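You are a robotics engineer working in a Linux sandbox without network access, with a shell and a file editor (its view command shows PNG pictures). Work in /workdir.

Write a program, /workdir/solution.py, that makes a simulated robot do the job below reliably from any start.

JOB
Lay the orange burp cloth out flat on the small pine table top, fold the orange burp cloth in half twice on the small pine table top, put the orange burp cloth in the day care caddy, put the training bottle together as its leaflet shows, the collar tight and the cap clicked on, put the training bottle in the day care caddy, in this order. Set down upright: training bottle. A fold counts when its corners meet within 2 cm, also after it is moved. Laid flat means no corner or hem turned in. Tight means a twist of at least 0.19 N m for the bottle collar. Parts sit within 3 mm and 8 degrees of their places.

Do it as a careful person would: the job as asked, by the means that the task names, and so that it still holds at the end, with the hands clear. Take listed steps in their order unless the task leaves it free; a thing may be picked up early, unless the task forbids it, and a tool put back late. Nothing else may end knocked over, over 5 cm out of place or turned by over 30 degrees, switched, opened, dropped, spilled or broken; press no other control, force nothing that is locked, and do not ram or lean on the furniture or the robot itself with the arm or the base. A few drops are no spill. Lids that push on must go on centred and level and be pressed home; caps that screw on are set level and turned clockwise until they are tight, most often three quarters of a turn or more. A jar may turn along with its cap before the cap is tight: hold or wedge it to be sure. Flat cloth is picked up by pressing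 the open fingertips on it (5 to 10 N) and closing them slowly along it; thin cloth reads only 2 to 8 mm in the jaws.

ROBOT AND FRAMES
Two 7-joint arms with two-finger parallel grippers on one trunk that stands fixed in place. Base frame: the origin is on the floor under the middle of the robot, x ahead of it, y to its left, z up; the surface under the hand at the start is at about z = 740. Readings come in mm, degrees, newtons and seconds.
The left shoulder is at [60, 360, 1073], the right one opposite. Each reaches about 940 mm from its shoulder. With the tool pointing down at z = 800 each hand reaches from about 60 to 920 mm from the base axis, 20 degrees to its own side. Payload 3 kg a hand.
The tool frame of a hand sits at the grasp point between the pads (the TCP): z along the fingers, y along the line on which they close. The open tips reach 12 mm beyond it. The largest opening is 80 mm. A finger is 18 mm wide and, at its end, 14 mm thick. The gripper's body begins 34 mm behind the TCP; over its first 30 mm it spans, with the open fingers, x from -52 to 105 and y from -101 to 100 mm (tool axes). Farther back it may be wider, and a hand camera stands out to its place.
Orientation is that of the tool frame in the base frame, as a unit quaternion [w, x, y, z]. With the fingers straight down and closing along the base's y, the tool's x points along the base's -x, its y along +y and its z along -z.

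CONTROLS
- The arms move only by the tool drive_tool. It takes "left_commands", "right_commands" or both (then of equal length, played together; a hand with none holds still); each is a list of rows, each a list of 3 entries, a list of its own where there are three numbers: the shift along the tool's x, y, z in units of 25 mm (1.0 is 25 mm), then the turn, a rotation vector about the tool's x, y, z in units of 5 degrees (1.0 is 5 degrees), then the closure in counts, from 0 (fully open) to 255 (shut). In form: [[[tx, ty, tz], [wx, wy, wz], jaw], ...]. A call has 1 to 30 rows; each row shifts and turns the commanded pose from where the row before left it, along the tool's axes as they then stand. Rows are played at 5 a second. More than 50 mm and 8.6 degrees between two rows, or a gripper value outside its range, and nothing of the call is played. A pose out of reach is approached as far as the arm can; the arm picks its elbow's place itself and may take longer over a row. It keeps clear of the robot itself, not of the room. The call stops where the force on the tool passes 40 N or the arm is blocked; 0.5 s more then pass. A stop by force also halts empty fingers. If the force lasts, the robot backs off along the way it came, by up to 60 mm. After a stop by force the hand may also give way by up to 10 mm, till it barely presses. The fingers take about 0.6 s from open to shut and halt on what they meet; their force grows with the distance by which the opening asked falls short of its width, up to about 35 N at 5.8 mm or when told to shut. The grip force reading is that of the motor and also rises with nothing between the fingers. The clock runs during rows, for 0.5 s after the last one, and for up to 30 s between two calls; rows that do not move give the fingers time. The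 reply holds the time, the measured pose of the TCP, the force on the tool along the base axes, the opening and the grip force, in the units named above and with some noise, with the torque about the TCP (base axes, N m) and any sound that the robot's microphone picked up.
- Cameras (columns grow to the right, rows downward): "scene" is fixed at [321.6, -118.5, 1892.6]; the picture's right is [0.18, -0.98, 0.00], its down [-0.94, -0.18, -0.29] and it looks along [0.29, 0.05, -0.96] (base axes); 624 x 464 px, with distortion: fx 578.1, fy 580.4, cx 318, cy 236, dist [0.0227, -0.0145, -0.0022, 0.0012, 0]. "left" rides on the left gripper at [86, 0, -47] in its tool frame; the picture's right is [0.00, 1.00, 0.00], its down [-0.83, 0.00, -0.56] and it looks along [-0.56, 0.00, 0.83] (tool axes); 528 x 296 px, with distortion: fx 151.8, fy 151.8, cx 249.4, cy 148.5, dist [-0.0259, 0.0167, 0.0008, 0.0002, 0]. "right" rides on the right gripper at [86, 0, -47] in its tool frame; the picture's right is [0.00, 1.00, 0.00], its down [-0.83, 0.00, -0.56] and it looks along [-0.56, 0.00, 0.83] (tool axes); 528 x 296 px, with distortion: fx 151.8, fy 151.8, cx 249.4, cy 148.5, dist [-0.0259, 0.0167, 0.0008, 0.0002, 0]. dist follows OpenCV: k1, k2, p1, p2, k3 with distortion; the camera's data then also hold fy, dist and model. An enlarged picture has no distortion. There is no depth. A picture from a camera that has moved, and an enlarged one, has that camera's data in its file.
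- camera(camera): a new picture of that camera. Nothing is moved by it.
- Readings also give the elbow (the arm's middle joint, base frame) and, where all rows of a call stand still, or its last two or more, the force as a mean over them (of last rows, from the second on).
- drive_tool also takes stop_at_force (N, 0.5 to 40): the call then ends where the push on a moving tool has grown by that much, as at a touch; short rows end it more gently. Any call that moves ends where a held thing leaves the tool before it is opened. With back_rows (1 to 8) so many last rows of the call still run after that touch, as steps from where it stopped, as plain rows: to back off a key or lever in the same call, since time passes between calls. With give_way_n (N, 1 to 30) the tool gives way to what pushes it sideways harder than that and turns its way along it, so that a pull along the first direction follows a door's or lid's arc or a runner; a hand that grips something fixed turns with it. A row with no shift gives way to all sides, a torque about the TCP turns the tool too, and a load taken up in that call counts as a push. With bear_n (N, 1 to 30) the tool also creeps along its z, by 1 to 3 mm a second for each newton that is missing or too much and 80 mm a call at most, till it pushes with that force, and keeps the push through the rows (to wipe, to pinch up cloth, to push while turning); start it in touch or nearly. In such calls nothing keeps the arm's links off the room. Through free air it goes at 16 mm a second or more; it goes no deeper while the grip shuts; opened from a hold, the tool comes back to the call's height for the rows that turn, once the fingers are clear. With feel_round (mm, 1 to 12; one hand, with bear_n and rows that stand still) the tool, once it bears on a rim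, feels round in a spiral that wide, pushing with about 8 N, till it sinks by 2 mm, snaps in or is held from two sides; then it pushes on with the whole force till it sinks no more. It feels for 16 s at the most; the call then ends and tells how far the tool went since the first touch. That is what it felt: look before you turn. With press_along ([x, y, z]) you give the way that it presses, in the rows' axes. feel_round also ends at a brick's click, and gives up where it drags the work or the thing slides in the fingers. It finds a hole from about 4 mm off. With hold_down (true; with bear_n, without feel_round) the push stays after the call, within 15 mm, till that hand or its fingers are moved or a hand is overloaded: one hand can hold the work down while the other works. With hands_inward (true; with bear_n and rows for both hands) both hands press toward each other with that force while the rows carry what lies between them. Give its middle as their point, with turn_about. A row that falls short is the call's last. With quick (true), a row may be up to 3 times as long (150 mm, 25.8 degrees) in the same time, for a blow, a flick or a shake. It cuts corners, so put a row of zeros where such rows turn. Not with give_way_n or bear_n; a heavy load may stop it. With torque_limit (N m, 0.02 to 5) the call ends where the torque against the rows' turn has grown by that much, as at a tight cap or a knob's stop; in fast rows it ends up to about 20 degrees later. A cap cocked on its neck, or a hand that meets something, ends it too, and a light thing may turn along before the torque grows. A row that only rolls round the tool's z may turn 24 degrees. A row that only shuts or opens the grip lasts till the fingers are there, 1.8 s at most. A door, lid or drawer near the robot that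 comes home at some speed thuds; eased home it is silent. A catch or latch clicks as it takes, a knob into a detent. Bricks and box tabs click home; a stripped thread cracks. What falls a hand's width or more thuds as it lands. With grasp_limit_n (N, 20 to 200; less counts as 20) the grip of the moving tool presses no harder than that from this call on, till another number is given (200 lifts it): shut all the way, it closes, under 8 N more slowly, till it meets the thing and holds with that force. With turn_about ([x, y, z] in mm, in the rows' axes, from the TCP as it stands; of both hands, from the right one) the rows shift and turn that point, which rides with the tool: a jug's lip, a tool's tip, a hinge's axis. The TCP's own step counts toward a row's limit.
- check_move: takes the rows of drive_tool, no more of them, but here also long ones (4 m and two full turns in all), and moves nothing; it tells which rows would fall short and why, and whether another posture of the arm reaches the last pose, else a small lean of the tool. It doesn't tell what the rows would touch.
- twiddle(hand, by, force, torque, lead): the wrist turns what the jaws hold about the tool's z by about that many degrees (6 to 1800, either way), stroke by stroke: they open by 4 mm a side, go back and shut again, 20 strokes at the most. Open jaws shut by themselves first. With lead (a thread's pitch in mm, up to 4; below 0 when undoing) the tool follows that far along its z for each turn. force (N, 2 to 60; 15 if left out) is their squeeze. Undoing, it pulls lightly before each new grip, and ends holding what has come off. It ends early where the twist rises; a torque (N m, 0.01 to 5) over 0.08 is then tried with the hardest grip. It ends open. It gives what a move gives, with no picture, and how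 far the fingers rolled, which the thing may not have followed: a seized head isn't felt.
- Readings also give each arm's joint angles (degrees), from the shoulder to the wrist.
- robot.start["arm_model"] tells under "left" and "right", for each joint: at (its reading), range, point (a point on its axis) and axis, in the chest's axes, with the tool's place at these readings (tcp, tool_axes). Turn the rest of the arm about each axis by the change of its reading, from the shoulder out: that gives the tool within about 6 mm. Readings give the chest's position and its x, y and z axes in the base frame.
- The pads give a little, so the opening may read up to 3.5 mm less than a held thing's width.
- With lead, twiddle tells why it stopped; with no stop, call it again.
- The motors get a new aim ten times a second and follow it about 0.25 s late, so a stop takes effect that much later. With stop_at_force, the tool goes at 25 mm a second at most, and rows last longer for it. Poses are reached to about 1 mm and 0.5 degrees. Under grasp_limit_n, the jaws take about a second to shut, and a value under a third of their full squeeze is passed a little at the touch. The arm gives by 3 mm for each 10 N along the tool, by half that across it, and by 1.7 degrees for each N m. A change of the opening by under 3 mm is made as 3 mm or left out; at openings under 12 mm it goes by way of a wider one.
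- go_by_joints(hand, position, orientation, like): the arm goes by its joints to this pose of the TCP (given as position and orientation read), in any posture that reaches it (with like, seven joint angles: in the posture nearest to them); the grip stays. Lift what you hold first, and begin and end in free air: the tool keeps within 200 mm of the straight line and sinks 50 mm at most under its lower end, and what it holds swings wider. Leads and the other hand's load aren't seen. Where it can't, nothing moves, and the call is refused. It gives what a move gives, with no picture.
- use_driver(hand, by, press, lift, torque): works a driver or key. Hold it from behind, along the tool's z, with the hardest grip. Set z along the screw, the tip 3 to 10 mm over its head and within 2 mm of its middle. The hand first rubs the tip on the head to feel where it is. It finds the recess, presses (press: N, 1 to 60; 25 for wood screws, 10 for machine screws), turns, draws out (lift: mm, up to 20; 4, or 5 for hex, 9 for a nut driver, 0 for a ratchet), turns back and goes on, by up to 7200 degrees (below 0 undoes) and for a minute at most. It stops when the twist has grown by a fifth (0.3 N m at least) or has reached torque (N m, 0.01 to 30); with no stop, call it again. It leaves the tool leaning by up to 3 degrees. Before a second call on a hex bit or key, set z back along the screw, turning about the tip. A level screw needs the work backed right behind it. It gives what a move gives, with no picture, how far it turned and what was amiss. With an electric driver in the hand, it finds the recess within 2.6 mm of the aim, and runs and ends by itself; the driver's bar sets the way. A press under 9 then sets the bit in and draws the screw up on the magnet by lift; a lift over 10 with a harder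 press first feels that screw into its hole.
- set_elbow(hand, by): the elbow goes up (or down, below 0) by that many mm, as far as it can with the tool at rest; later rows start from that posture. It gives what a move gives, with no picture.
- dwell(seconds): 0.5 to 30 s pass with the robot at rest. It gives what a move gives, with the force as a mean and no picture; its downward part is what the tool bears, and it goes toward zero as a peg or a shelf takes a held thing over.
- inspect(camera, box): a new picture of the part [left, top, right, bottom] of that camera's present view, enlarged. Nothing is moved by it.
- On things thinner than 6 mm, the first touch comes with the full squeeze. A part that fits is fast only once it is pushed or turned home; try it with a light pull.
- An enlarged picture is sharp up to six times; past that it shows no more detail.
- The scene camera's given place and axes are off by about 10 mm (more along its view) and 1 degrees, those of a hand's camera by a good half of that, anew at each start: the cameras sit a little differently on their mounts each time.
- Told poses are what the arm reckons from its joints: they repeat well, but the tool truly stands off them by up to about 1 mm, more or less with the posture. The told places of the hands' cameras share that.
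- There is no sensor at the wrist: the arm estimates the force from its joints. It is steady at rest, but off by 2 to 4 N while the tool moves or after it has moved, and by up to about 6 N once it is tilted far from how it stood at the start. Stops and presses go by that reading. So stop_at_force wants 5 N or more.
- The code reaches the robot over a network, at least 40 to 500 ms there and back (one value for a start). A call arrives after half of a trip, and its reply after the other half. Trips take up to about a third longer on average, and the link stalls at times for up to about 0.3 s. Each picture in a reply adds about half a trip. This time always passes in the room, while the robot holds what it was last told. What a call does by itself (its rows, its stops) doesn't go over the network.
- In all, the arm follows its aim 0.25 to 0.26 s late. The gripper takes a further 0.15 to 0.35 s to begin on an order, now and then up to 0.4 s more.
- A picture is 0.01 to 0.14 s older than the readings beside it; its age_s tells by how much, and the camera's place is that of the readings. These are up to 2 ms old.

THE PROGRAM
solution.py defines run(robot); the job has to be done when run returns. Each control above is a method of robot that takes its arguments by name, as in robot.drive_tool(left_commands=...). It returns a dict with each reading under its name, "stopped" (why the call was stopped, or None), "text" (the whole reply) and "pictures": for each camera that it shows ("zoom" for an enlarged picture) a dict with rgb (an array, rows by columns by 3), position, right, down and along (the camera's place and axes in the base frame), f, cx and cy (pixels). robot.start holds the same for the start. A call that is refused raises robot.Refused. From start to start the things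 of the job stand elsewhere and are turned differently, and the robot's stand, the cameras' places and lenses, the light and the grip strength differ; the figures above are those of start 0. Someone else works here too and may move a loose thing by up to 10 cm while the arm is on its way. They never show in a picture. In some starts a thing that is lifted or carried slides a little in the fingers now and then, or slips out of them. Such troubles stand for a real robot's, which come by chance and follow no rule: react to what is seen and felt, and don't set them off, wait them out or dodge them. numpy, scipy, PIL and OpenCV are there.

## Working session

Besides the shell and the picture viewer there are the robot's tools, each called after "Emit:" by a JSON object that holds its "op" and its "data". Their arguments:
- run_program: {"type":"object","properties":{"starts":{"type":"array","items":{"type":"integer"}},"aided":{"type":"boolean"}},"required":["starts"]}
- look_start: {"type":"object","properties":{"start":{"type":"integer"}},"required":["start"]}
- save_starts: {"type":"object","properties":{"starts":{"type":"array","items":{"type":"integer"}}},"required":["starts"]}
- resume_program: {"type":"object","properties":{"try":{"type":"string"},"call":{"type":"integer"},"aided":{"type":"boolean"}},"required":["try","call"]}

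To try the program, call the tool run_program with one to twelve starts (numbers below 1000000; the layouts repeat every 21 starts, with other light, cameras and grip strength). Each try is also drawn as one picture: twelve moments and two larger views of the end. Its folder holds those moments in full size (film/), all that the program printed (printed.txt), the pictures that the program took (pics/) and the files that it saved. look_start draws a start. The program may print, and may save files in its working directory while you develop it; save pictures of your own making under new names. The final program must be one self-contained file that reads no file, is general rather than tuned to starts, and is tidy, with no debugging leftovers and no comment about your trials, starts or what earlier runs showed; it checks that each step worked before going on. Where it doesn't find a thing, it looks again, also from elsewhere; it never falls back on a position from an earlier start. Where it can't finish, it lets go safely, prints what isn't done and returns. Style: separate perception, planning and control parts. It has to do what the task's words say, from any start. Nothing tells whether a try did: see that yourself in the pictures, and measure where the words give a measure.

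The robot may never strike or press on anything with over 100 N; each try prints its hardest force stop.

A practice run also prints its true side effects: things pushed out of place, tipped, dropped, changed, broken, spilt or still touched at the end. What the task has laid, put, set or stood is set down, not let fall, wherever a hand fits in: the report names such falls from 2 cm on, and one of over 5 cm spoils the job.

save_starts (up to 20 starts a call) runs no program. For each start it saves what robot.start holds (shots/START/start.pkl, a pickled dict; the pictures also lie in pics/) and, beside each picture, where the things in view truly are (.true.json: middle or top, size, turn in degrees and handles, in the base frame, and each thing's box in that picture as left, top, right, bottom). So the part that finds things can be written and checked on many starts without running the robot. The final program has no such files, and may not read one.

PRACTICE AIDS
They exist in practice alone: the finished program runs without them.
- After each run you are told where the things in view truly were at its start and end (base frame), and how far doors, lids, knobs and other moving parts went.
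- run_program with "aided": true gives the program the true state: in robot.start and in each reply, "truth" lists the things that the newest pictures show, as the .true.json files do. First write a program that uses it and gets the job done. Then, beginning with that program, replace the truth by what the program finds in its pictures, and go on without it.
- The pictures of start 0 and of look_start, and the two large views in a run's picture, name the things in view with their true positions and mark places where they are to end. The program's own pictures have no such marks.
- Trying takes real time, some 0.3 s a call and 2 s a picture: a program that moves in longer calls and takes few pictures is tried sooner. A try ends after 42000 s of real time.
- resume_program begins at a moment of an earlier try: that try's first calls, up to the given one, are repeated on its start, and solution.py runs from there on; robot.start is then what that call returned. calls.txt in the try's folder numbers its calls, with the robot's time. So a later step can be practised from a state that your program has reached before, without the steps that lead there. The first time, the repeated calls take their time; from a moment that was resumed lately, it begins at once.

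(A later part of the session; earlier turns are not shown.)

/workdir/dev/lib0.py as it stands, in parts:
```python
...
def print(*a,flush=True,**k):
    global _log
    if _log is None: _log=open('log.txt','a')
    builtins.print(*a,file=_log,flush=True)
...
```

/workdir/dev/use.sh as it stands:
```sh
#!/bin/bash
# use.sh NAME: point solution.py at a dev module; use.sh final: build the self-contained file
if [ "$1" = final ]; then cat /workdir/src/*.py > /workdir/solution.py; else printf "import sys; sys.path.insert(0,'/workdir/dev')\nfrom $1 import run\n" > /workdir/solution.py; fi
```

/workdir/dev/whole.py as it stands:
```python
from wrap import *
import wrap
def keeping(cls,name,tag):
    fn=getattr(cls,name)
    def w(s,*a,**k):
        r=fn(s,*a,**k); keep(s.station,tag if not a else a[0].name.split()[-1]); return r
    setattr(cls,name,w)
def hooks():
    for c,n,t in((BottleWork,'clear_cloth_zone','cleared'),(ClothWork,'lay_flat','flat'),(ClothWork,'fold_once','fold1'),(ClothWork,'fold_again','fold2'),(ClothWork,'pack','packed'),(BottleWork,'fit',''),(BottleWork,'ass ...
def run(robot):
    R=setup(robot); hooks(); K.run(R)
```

```bash
cd /workdir && cat dev/wrap.py | head -80; grep -n "def press_cap\|def click\|def press_home" -A22 src/80_bottle.py | head -60; dev/use.sh peek; cat solution.py
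```

```text
"""dev wrapper: logging, truth checks, step selection"""
from devlib import *
import cv2,traceback
K=build(); globals().update({k:v for k,v in K.__dict__.items() if not k.startswith('__')})
NM=dict(zip(PARTS,['training bottle','name band','handle ring','air vent','bottle nipple','bottle collar','travel cap']))
R=None
def fmt(a):
    if isinstance(a,np.ndarray) and a.size>24: return '.'
    if isinstance(a,np.ndarray): return np.array2string(a,precision=1,suppress_small=True).replace('\n','')
    if isinstance(a,(float,np.floating)): return '%.2f'%a
    if isinstance(a,(tuple,list)): return '('+' '.join(map(fmt,a))+')'
    if isinstance(a,Part): return a.name
    if isinstance(a,Lie): return 'Lie%s t%d b%d'%(fmt(a.foot),a.tilt,a.toward)
    if isinstance(a,Box): return 'Box%s%s%.1f'%(fmt(a.centre),fmt(a.size),a.yaw)
    if isinstance(a,Cloth): return '%.3f %s %s'%(a.area/CLOTH_SIZE.prod(),fmt(a.box),str(a.corners.round().astype(int).tolist()).replace(' ',''))
    if isinstance(a,(str,int,bool,np.bool_)) or a is None: return str(a)
    return '.'
def log(*a):
    t=' '.join(x for x in map(fmt,a) if x not in('.','(.)','(. .)')); print('#',t,file=R.f,flush=True); print(R.n,t,file=open('steps.log','a'))
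def trace(owner,name,after=None,enter=False):
    fn=getattr(owner,name)
    def w(*a,**k):
        if enter: log('>',name,*a)
        try: r=fn(*a,**k)
        except Trouble as e: log('!',name,*a,str(e)); raise
        log(name,*a,'->',r,*([after(r,*a,**k)] if after else [])); return r
    setattr(owner,name,w)
def true_part(p):
    t=R.truth.get(NM[p]); return t and (np.array(t['centre'][:2]),t['foot_top_z'][0],t['tilt'])
def part_err(r,views,m,*_,**k):
    t=true_part(m[0][0]); return t and ('err',r[0]-t[0],'tz',t[1],'tilt',t[2])
def cloth_truth(*a):
    t=R.truth.get('orange burp cloth')
    if not t: return ''
    C=np.array(t['own_corners']); d=lambda i,j:int(round(np.linalg.norm(C[i]-C[j])))
    return 'TRUE %s top %d %s gaps %s'%(str(C.round().astype(int).tolist()).replace(' ',''),t['top_z'],t['lies_open'],[d(0,1),d(3,2)]+[max(d(i,j) for i in range(4) for j in range(i))])
def setup(robot):
    global R
    R=Proxy(robot)
    trace(K,'find_upright',part_err); trace(K,'find_handles',lambda *a:(R.truth.get('handle ring',{}).get('yaw'),R.truth.get('bottle collar',{}).get('foot_top_z')))
    fc=Arms.can_follow
    def cf(s,h,t): r=fc(s,h,t); log('can_follow',h,len(t),r); return r
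    Arms.can_follow=cf
    for n in('find_table','find_caddy','find_leaflet','plan_parking','plan_bench','plan_low_carry','find_hem','find_halves'): trace(K,n)
    trace(K,'find_patch'); trace(K,'find_lie',lambda r,v,p,*a:('mid',r[0].on_axis(p.height/2),'true',str({k:v for k,v in R.truth.get(NM.get(p,'training bottle'),{}).items() if k in('centre','tilt')})))
    trace(K,'find_cloth',cloth_truth); trace(K,'find_front_edge',lambda *a:('true',R.truth['small pine table top']['top'][0]-360.))
    for c in (BottleWork,getattr(K,'ClothWork',None)):
        for n in list(vars(c)) if c else []:
            if not n.startswith('_') and callable(getattr(c,n)) and n not in('look_at_bottle','handles_on','look','check_fold','lies_flat','slide','measure_overhang','scoop_at_edge','fold'): trace(c,n)
    trace(Station,'let_go',enter=True)
    return R
def keep(st,tag):
    pickle.dump(dict(cal=st.eyes.calibration,scene=st.scene.__dict__|{'places':{p.name:v for p,v in st.scene.places.items()},'fitted':[p.name for p in st.scene.fitted],**{k:getattr(st.scene,k).__dict__ for k in('table','caddy','leaflet')}},asked=st.arms.asked_opening,n=R.n),open(f'state_{tag}.pk','wb')); log('KEEP',tag,R.n)
def restore(st,f):
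    d=pickle.load(open(f,'rb')); s=d['scene']; st.eyes.calibration=d['cal']; st.arms.asked_opening=d['asked']
    s.pop('stack_top',0); s.setdefault('cloth_on_table',any(t in f for t in('cleared','flat','fold'))); st.scene=Scene(**{**s,'fitted':tuple(p for p in PARTS if p.name in s.get('fitted',())),'places':{p:s['places'][p.name] for p in (*PARTS,WHOLE) if p.name in s['places']},**{k:Box(**s[k]) for k in('table','caddy','leaflet')}})
def pop():
    q=json.load(open('/workdir/dev/queue.json')); json.dump(q[1:],open('/workdir/dev/queue.json','w')); return q[0]
def res(*a):
    print(os.path.basename(os.getcwd())[:3],*[fmt(x) if not isinstance(x,(dict,)) else x for x in a],file=open('/workdir/dev/results.txt','a'))
def resume(robot,run,tag):
    st=Station(setup(robot)); restore(st,f'/workdir/runs/{run}/state_{tag}.pk'); st.arms.readings.update(R.dwell(seconds=0.5)); return st
SC=[]
def snap(P=None,hf=200):
    """zoomed scene picture about P; returns the true corners"""
    if not SC: SC.append(R.camera(camera='scene')['pictures']['scene'])
    s=SC[0]; P=np.array(R.truth['orange burp cloth']['centre'] if P is None else P,float)-s['position']; d=P@s['along']
    u,v=s['cx']+s['f']*(P@s['right'])/d,s['cy']+s['f']*(P@s['down'])/d; h=s['f']*hf/d
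    R.inspect(camera='scene',box=[int(max(0,u-h*1.34)),int(max(0,v-h)),int(min(624,u+h*1.34)),int(min(464,v+h))])
    return np.array(R.truth['orange burp cloth']['own_corners'])
def ints(a): return str(np.round(a).astype(int).tolist()).replace(' ','')
374:    def press_cap_home(self):
375-        """Presses on the cap with the shut fingertips, and feels that its top ends as high as a clicked-on one's."""
376-        home = SEAT_Z[CAP] + CAP.height + TIP
377-        self.arms.set_opening([LEFT], 0.0)
378-        self.arms.move(LEFT, pose(self.scene.places[BOTTLE], home + 14, self.arms.pose(LEFT)[3]), step=8.0)
379-        for force in (8, 18, 30, 30):
380-            self.arms.hold([LEFT], 5, bear_n=force)
381-        clicked = home - 3 < self.arms.pose(LEFT)[2] < home + 2
382-        self.station.lift([LEFT], 50)
383-        if not clicked:
384-            raise Trouble("the cap did not click on")
385-
386-    def assemble(self):
387-        self.station.rest(RIGHT)
388-        self.shift(BOTTLE, plan_bench)
389-        for part in PARTS[1:]:
390-            self.fit(part)
391-        self.scene.places[WHOLE] = self.scene.places.pop(BOTTLE)
392-
393-    # ---------------------------------------------------------------- packing it
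394-
395-    def carry_to_caddy(self, release):
396-        """Stands the bottle in the caddy, or beside it if it slides in the fingers or its place is not free."""
import sys; sys.path.insert(0,'/workdir/dev')
from peek import run
```

Emit:
{"op": "resume_program", "data": {"try": "208_start431", "call": 256, "aided": true}}

```text
start 431: the program ran to its end; ended at 392 s after 4 calls; force stops 0; side effects: burp cloth is still touched; picture: runs/209_start431/film.png
truly, at the start (base frame, mm): orange burp cloth middle [462.0, -102.0, 751.0], its own corners [[378.0, -211.0, 741.0], [620.0, -252.0, 746.0], [548.0, 9.0, 741.0], [304.0, 48.0, 742.0]], 61% lying open; small pine table top top [610.0, -82.0, 740.0], turned 90.0 degrees; day caddy top [470.0, -395.0, 744.0], turned -90.0 degrees; training bottle middle [324.0, 375.0, 789.0], turned -84.0 degrees; name band middle [615.0, 84.0, 749.0], turned -51.0 degrees; handle ring middle [320.0, 225.0, 757.0], turned 69.0 degrees; air vent middle [414.0, 267.0, 751.0], turned 94.0 degrees; bottle nipple middle [486.0, 169.0, 758.0], turned -80.0 degrees; bottle collar middle [490.0, 271.0, 752.0], turned 68.0 degrees; travel cap middle [630.0, 255.0, 761.0], turned -151.0 degrees; day care caddy middle [470.0, -395.0, 770.0], turned -90.0 degrees; chocolate chip blondie middle [510.0, 483.0, 754.0], turned -93.0 degrees; bottle leaflet middle [813.0, -128.0, 873.0], turned -88.0 degrees; lemon bar middle [400.0, 483.0, 754.0], turned -89.0 degrees; small baking sheet middle [455.0, 520.0, 746.0], turned -90.0 degrees; raspberry bar middle [510.0, 558.0, 754.0], turned -91.0 degrees
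truly, at the end (base frame, mm): orange burp cloth middle [409.0, -52.0, 908.0], its own corners [[410.0, 9.0, 1012.0], [399.0, 5.0, 1015.0], [416.0, 20.0, 835.0], [417.0, 4.0, 1014.0]], 9% lying open; small pine table top top [610.0, -82.0, 740.0], turned 90.0 degrees; day caddy top [470.0, -395.0, 744.0], turned -90.0 degrees; training bottle middle [324.0, 375.0, 789.0], turned -84.0 degrees; name band middle [737.0, 241.0, 749.0], turned -146.0 degrees; handle ring middle [320.0, 225.0, 757.0], turned 69.0 degrees; air vent middle [414.0, 267.0, 751.0], turned 94.0 degrees; bottle nipple middle [486.0, 169.0, 758.0], turned -80.0 degrees; bottle collar middle [490.0, 271.0, 752.0], turned 68.0 degrees; travel cap middle [630.0, 255.0, 761.0], turned -151.0 degrees; lemon bar middle [400.0, 483.0, 754.0], turned -89.0 degrees; chocolate chip blondie middle [510.0, 483.0, 754.0], turned -93.0 degrees; small baking sheet middle [455.0, 520.0, 746.0], turned -90.0 degrees; fudge brownie middle [400.0, 558.0, 754.0], turned -87.0 degrees; raspberry bar middle [510.0, 558.0, 754.0], turned -91.0 degrees; day care caddy middle [470.0, -395.0, 770.0], turned -90.0 degrees
```

```bash
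cd /workdir && dev/use.sh final && cmp solution.py data/solution_run208.py && echo restored; tail -3 dev/results.txt; ls view/peek*
```

```text
restored
198 TRUE [[389,-329,745],[387,-331,745],[390,-342,748],[387,-334,747]] top 761 0.27 gaps [3, 9, 13]
209 {'stopped': None, 'left_position': [400.6, 380.1, 1089.9], 'left_force': [0.0, 0.7, 0.1], 'left_width': 14.0, 'left_grasp_force': 0.0, 'right_position': [403.2, -43.8, 1003.9], 'right_force': [0.4, 0.2, -1.5], 'right_width': 2.9, 'right_grasp_force': 14.8}
209 TRUE [[409,9,1012],[398,5,1015],[414,20,835],[416,4,1014]] top 1015 0.09 gaps [12, 180, 181]
view/peek_175.png
view/peek_176.png
view/peek_177.png
view/peek_184.png
view/peek_187.png
view/peek_188.png
view/peek_189.png
view/peek_196.png
view/peek_197.png
view/peek_198.png
view/peek_209.png
```

View /workdir/view/peek_209.png

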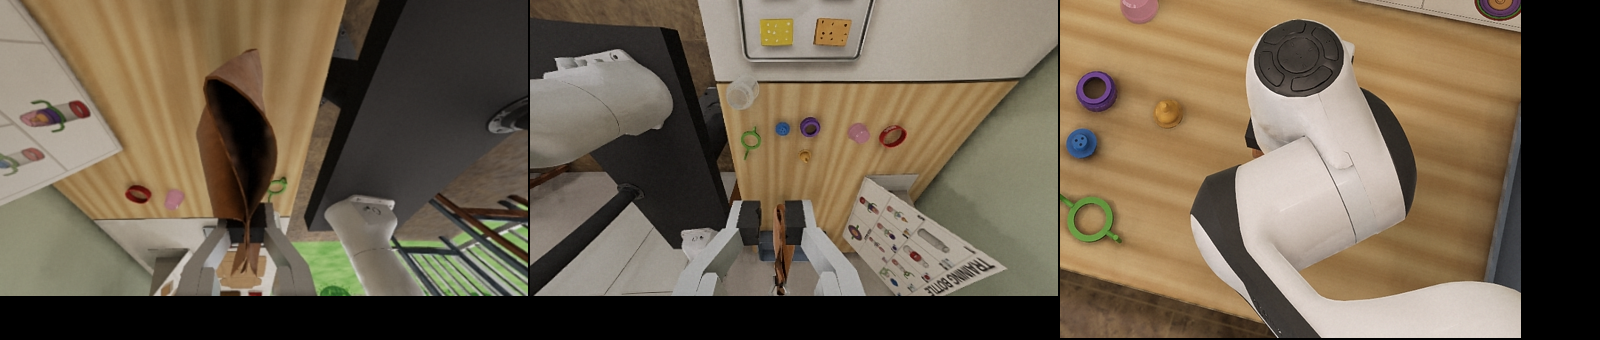

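```bash
cd /workdir && dev/use.sh peek; cat dev/devlib.py; cat dev/clothonly.py; ls runs | sed 's/_.*//' | uniq -c | tail -45 | tr '\n' ' '
```

```text
"""dev helpers: build the sources into a module, logging proxy"""
import glob,types,sys,pickle,os,builtins,time,json
import numpy as np
np.set_printoptions(precision=1,suppress=True,linewidth=220)
def source(): return ''.join(open(f).read() for f in sorted(glob.glob('/workdir/src/*.py')))
def build(src=None):
    src=src or source()
    m=types.ModuleType('core'); sys.modules['core']=m
    import linecache; linecache.cache['core.py']=(len(src),None,src.splitlines(True),'core.py')
    exec(compile(src,'core.py','exec'),m.__dict__); return m
class Proxy:
    def __init__(s,robot):
        s.r=robot; s.start=robot.start; s.Refused=robot.Refused; s.truth={}; s.n=0; s.last=robot.start; s.note(robot.start); s.f=open('calls.log','a'); s.g=open('moves.pk','ab')
    def note(s,r):
        for t in r.get('truth') or []: s.truth[t['name']]=t
    def __getattr__(s,name):
        fn=getattr(s.r,name)
        def call(**k):
            r=fn(**k); s.n+=1; s.note(r)
            if name!='check_move': s.last=r
            if name in('drive_tool','go_by_joints'): pickle.dump((s.n,name,k,{a:b for a,b in r.items() if a not in('pictures','truth')}),s.g); s.g.flush()
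            hs=[h for h in('left','right') if (h+'_commands' in k or k.get('hand')==h) and h+'_position' in r]
            extra=[l[:130] for l in r['text'].split('\n') if not l.startswith(('left_','right_','time','chest','stops so far'))] if name in('drive_tool','go_by_joints') else ''
            print(s.n,r.get('time'),name,{a:b for a,b in k.items() if not a.endswith(('commands','position','orientation','like'))} or '',*[f"{h[0]}[{len(k.get(h+'_commands',[]))}] {r[h+'_position']} F{r[h+'_force']} Tz{r[h+'_ft_torque'][2]} w{r[h+'_width']} g{r[h+'_grasp_force']} E{[int(v) for v in r[h+'_elbow']]}"+(" J%s"%[round(v) for v in r[h+'_joint angles']] if h=='right' else '') for h in hs],extra or '',file=s.f,flush=True)
            return r
        return call
from whole import *
import whole
def run(robot):
    def stop(*a): raise Trouble('CLOTH OK')
    BottleWork.assemble=stop; whole.run(robot)
      1 165       1 166       1 167      12 168       1 169       1 170      12 171      12 172      12 173      12 174       1 175       1 176       1 177       1 178       1 179       1 180       1 181       1 182       1 183       1 184      10 185      12 186       1 187       1 188       1 189      12 190      12 191       1 192       8 193      12 194       2 195       1 196       1 197       1 198      12 199       1 200       1 201       1 202       1 203       1 204       1 205       1 206      12 207      12 208       1 209 
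```

Emit:
{"op": "resume_program", "data": {"try": "208_start431", "call": 255, "aided": true}}

```text
start 431: the program ran to its end; ended at 388 s after 4 calls; force stops 0; side effects: burp cloth is still touched; picture: runs/210_start431/film.png
truly, at the start (base frame, mm): orange burp cloth middle [462.0, -102.0, 751.0], its own corners [[378.0, -211.0, 741.0], [620.0, -252.0, 746.0], [548.0, 9.0, 741.0], [304.0, 48.0, 742.0]], 61% lying open; small pine table top top [610.0, -82.0, 740.0], turned 90.0 degrees; day caddy top [470.0, -395.0, 744.0], turned -90.0 degrees; training bottle middle [324.0, 375.0, 789.0], turned -84.0 degrees; name band middle [615.0, 84.0, 749.0], turned -51.0 degrees; handle ring middle [320.0, 225.0, 757.0], turned 69.0 degrees; air vent middle [414.0, 267.0, 751.0], turned 94.0 degrees; bottle nipple middle [486.0, 169.0, 758.0], turned -80.0 degrees; bottle collar middle [490.0, 271.0, 752.0], turned 68.0 degrees; travel cap middle [630.0, 255.0, 761.0], turned -151.0 degrees; day care caddy middle [470.0, -395.0, 770.0], turned -90.0 degrees; chocolate chip blondie middle [510.0, 483.0, 754.0], turned -93.0 degrees; bottle leaflet middle [813.0, -128.0, 873.0], turned -88.0 degrees; lemon bar middle [400.0, 483.0, 754.0], turned -89.0 degrees; small baking sheet middle [455.0, 520.0, 746.0], turned -90.0 degrees; raspberry bar middle [510.0, 558.0, 754.0], turned -91.0 degrees
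truly, at the end (base frame, mm): orange burp cloth middle [317.0, -59.0, 745.0], its own corners [[239.0, 9.0, 766.0], [231.0, 2.0, 765.0], [289.0, -3.0, 758.0], [250.0, 5.0, 773.0]], 24% lying open; small pine table top top [610.0, -82.0, 740.0], turned 90.0 degrees; day caddy top [470.0, -395.0, 744.0], turned -90.0 degrees; training bottle middle [324.0, 375.0, 789.0], turned -84.0 degrees; name band middle [737.0, 241.0, 749.0], turned -146.0 degrees; handle ring middle [320.0, 225.0, 757.0], turned 69.0 degrees; air vent middle [414.0, 267.0, 751.0], turned 94.0 degrees; bottle nipple middle [486.0, 169.0, 758.0], turned -80.0 degrees; bottle collar middle [490.0, 271.0, 752.0], turned 68.0 degrees; travel cap middle [630.0, 255.0, 761.0], turned -151.0 degrees; lemon bar middle [400.0, 483.0, 754.0], turned -89.0 degrees; chocolate chip blondie middle [510.0, 483.0, 754.0], turned -93.0 degrees; small baking sheet middle [455.0, 520.0, 746.0], turned -90.0 degrees; fudge brownie middle [400.0, 558.0, 754.0], turned -87.0 degrees; raspberry bar middle [510.0, 558.0, 754.0], turned -91.0 degrees; day care caddy middle [470.0, -395.0, 770.0], turned -90.0 degrees
```

```bash
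cd /workdir && dev/use.sh final && cmp solution.py data/solution_run208.py && echo restored; tail -2 dev/results.txt; cat dev/whole.py; grep -h "scoop \|measure_over\|turn_to_edge\|pack" runs/190_start*/steps.log | head -20
```

```text
restored
210 {'stopped': None, 'left_position': [400.5, 380.1, 1089.9], 'left_force': [-0.8, 0.3, -0.1], 'left_width': 14.0, 'left_grasp_force': 0.0, 'right_position': [248.2, -44.1, 758.8], 'right_force': [3.5, -0.1, 7.4], 'right_width': 2.9, 'right_grasp_force': 15.0}
210 TRUE [[239,9,766],[231,2,765],[289,-3,758],[250,5,773]] top 773 0.24 gaps [11, 43, 59]
from wrap import *
import wrap
def keeping(cls,name,tag):
    fn=getattr(cls,name)
    def w(s,*a,**k):
        r=fn(s,*a,**k); keep(s.station,tag if not a else a[0].name.split()[-1]); return r
    setattr(cls,name,w)
def hooks():
    for c,n,t in((BottleWork,'clear_cloth_zone','cleared'),(ClothWork,'lay_flat','flat'),(ClothWork,'fold_once','fold1'),(ClothWork,'fold_again','fold2'),(ClothWork,'pack','packed'),(BottleWork,'fit',''),(BottleWork,'assemble','assembled')): keeping(c,n,t)
def run(robot):
    R=setup(robot); hooks(); K.run(R)grep: runs/190_start*/steps.log: No such file or directory
```

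View /workdir/view/peek_210.png

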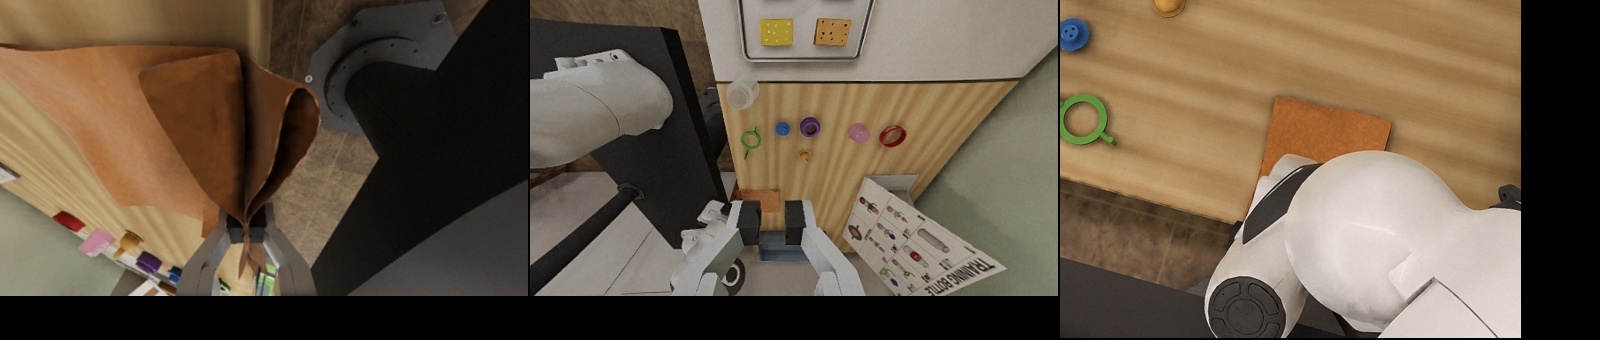

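```bash
cd /workdir && cmp solution.py runs/208_start439/solution.py && echo "identical to the tested file" && python3 -c "
import ast; t=ast.parse(open('solution.py').read())
print(sorted({n.module if isinstance(n,ast.ImportFrom) else n.names[0].name for n in ast.walk(t) if isinstance(n,(ast.Import,ast.ImportFrom))}))
print([n.name for n in t.body if isinstance(n,ast.FunctionDef)][-1])"; grep -nE "\bopen\(|pickle|truth|/workdir|imread|np\.load|imwrite" solution.py; grep -n "print(" solution.py
```

```text
identical to the tested file
['contextlib', 'cv2', 'dataclasses', 'functools', 'itertools', 'numpy', 'scipy', 'scipy.spatial.transform']
run
2190:        print(f"Stopped: {trouble}.")
2192:    print("Not done: " + "; ".join(left) + "." if left else "The job is done.")
```

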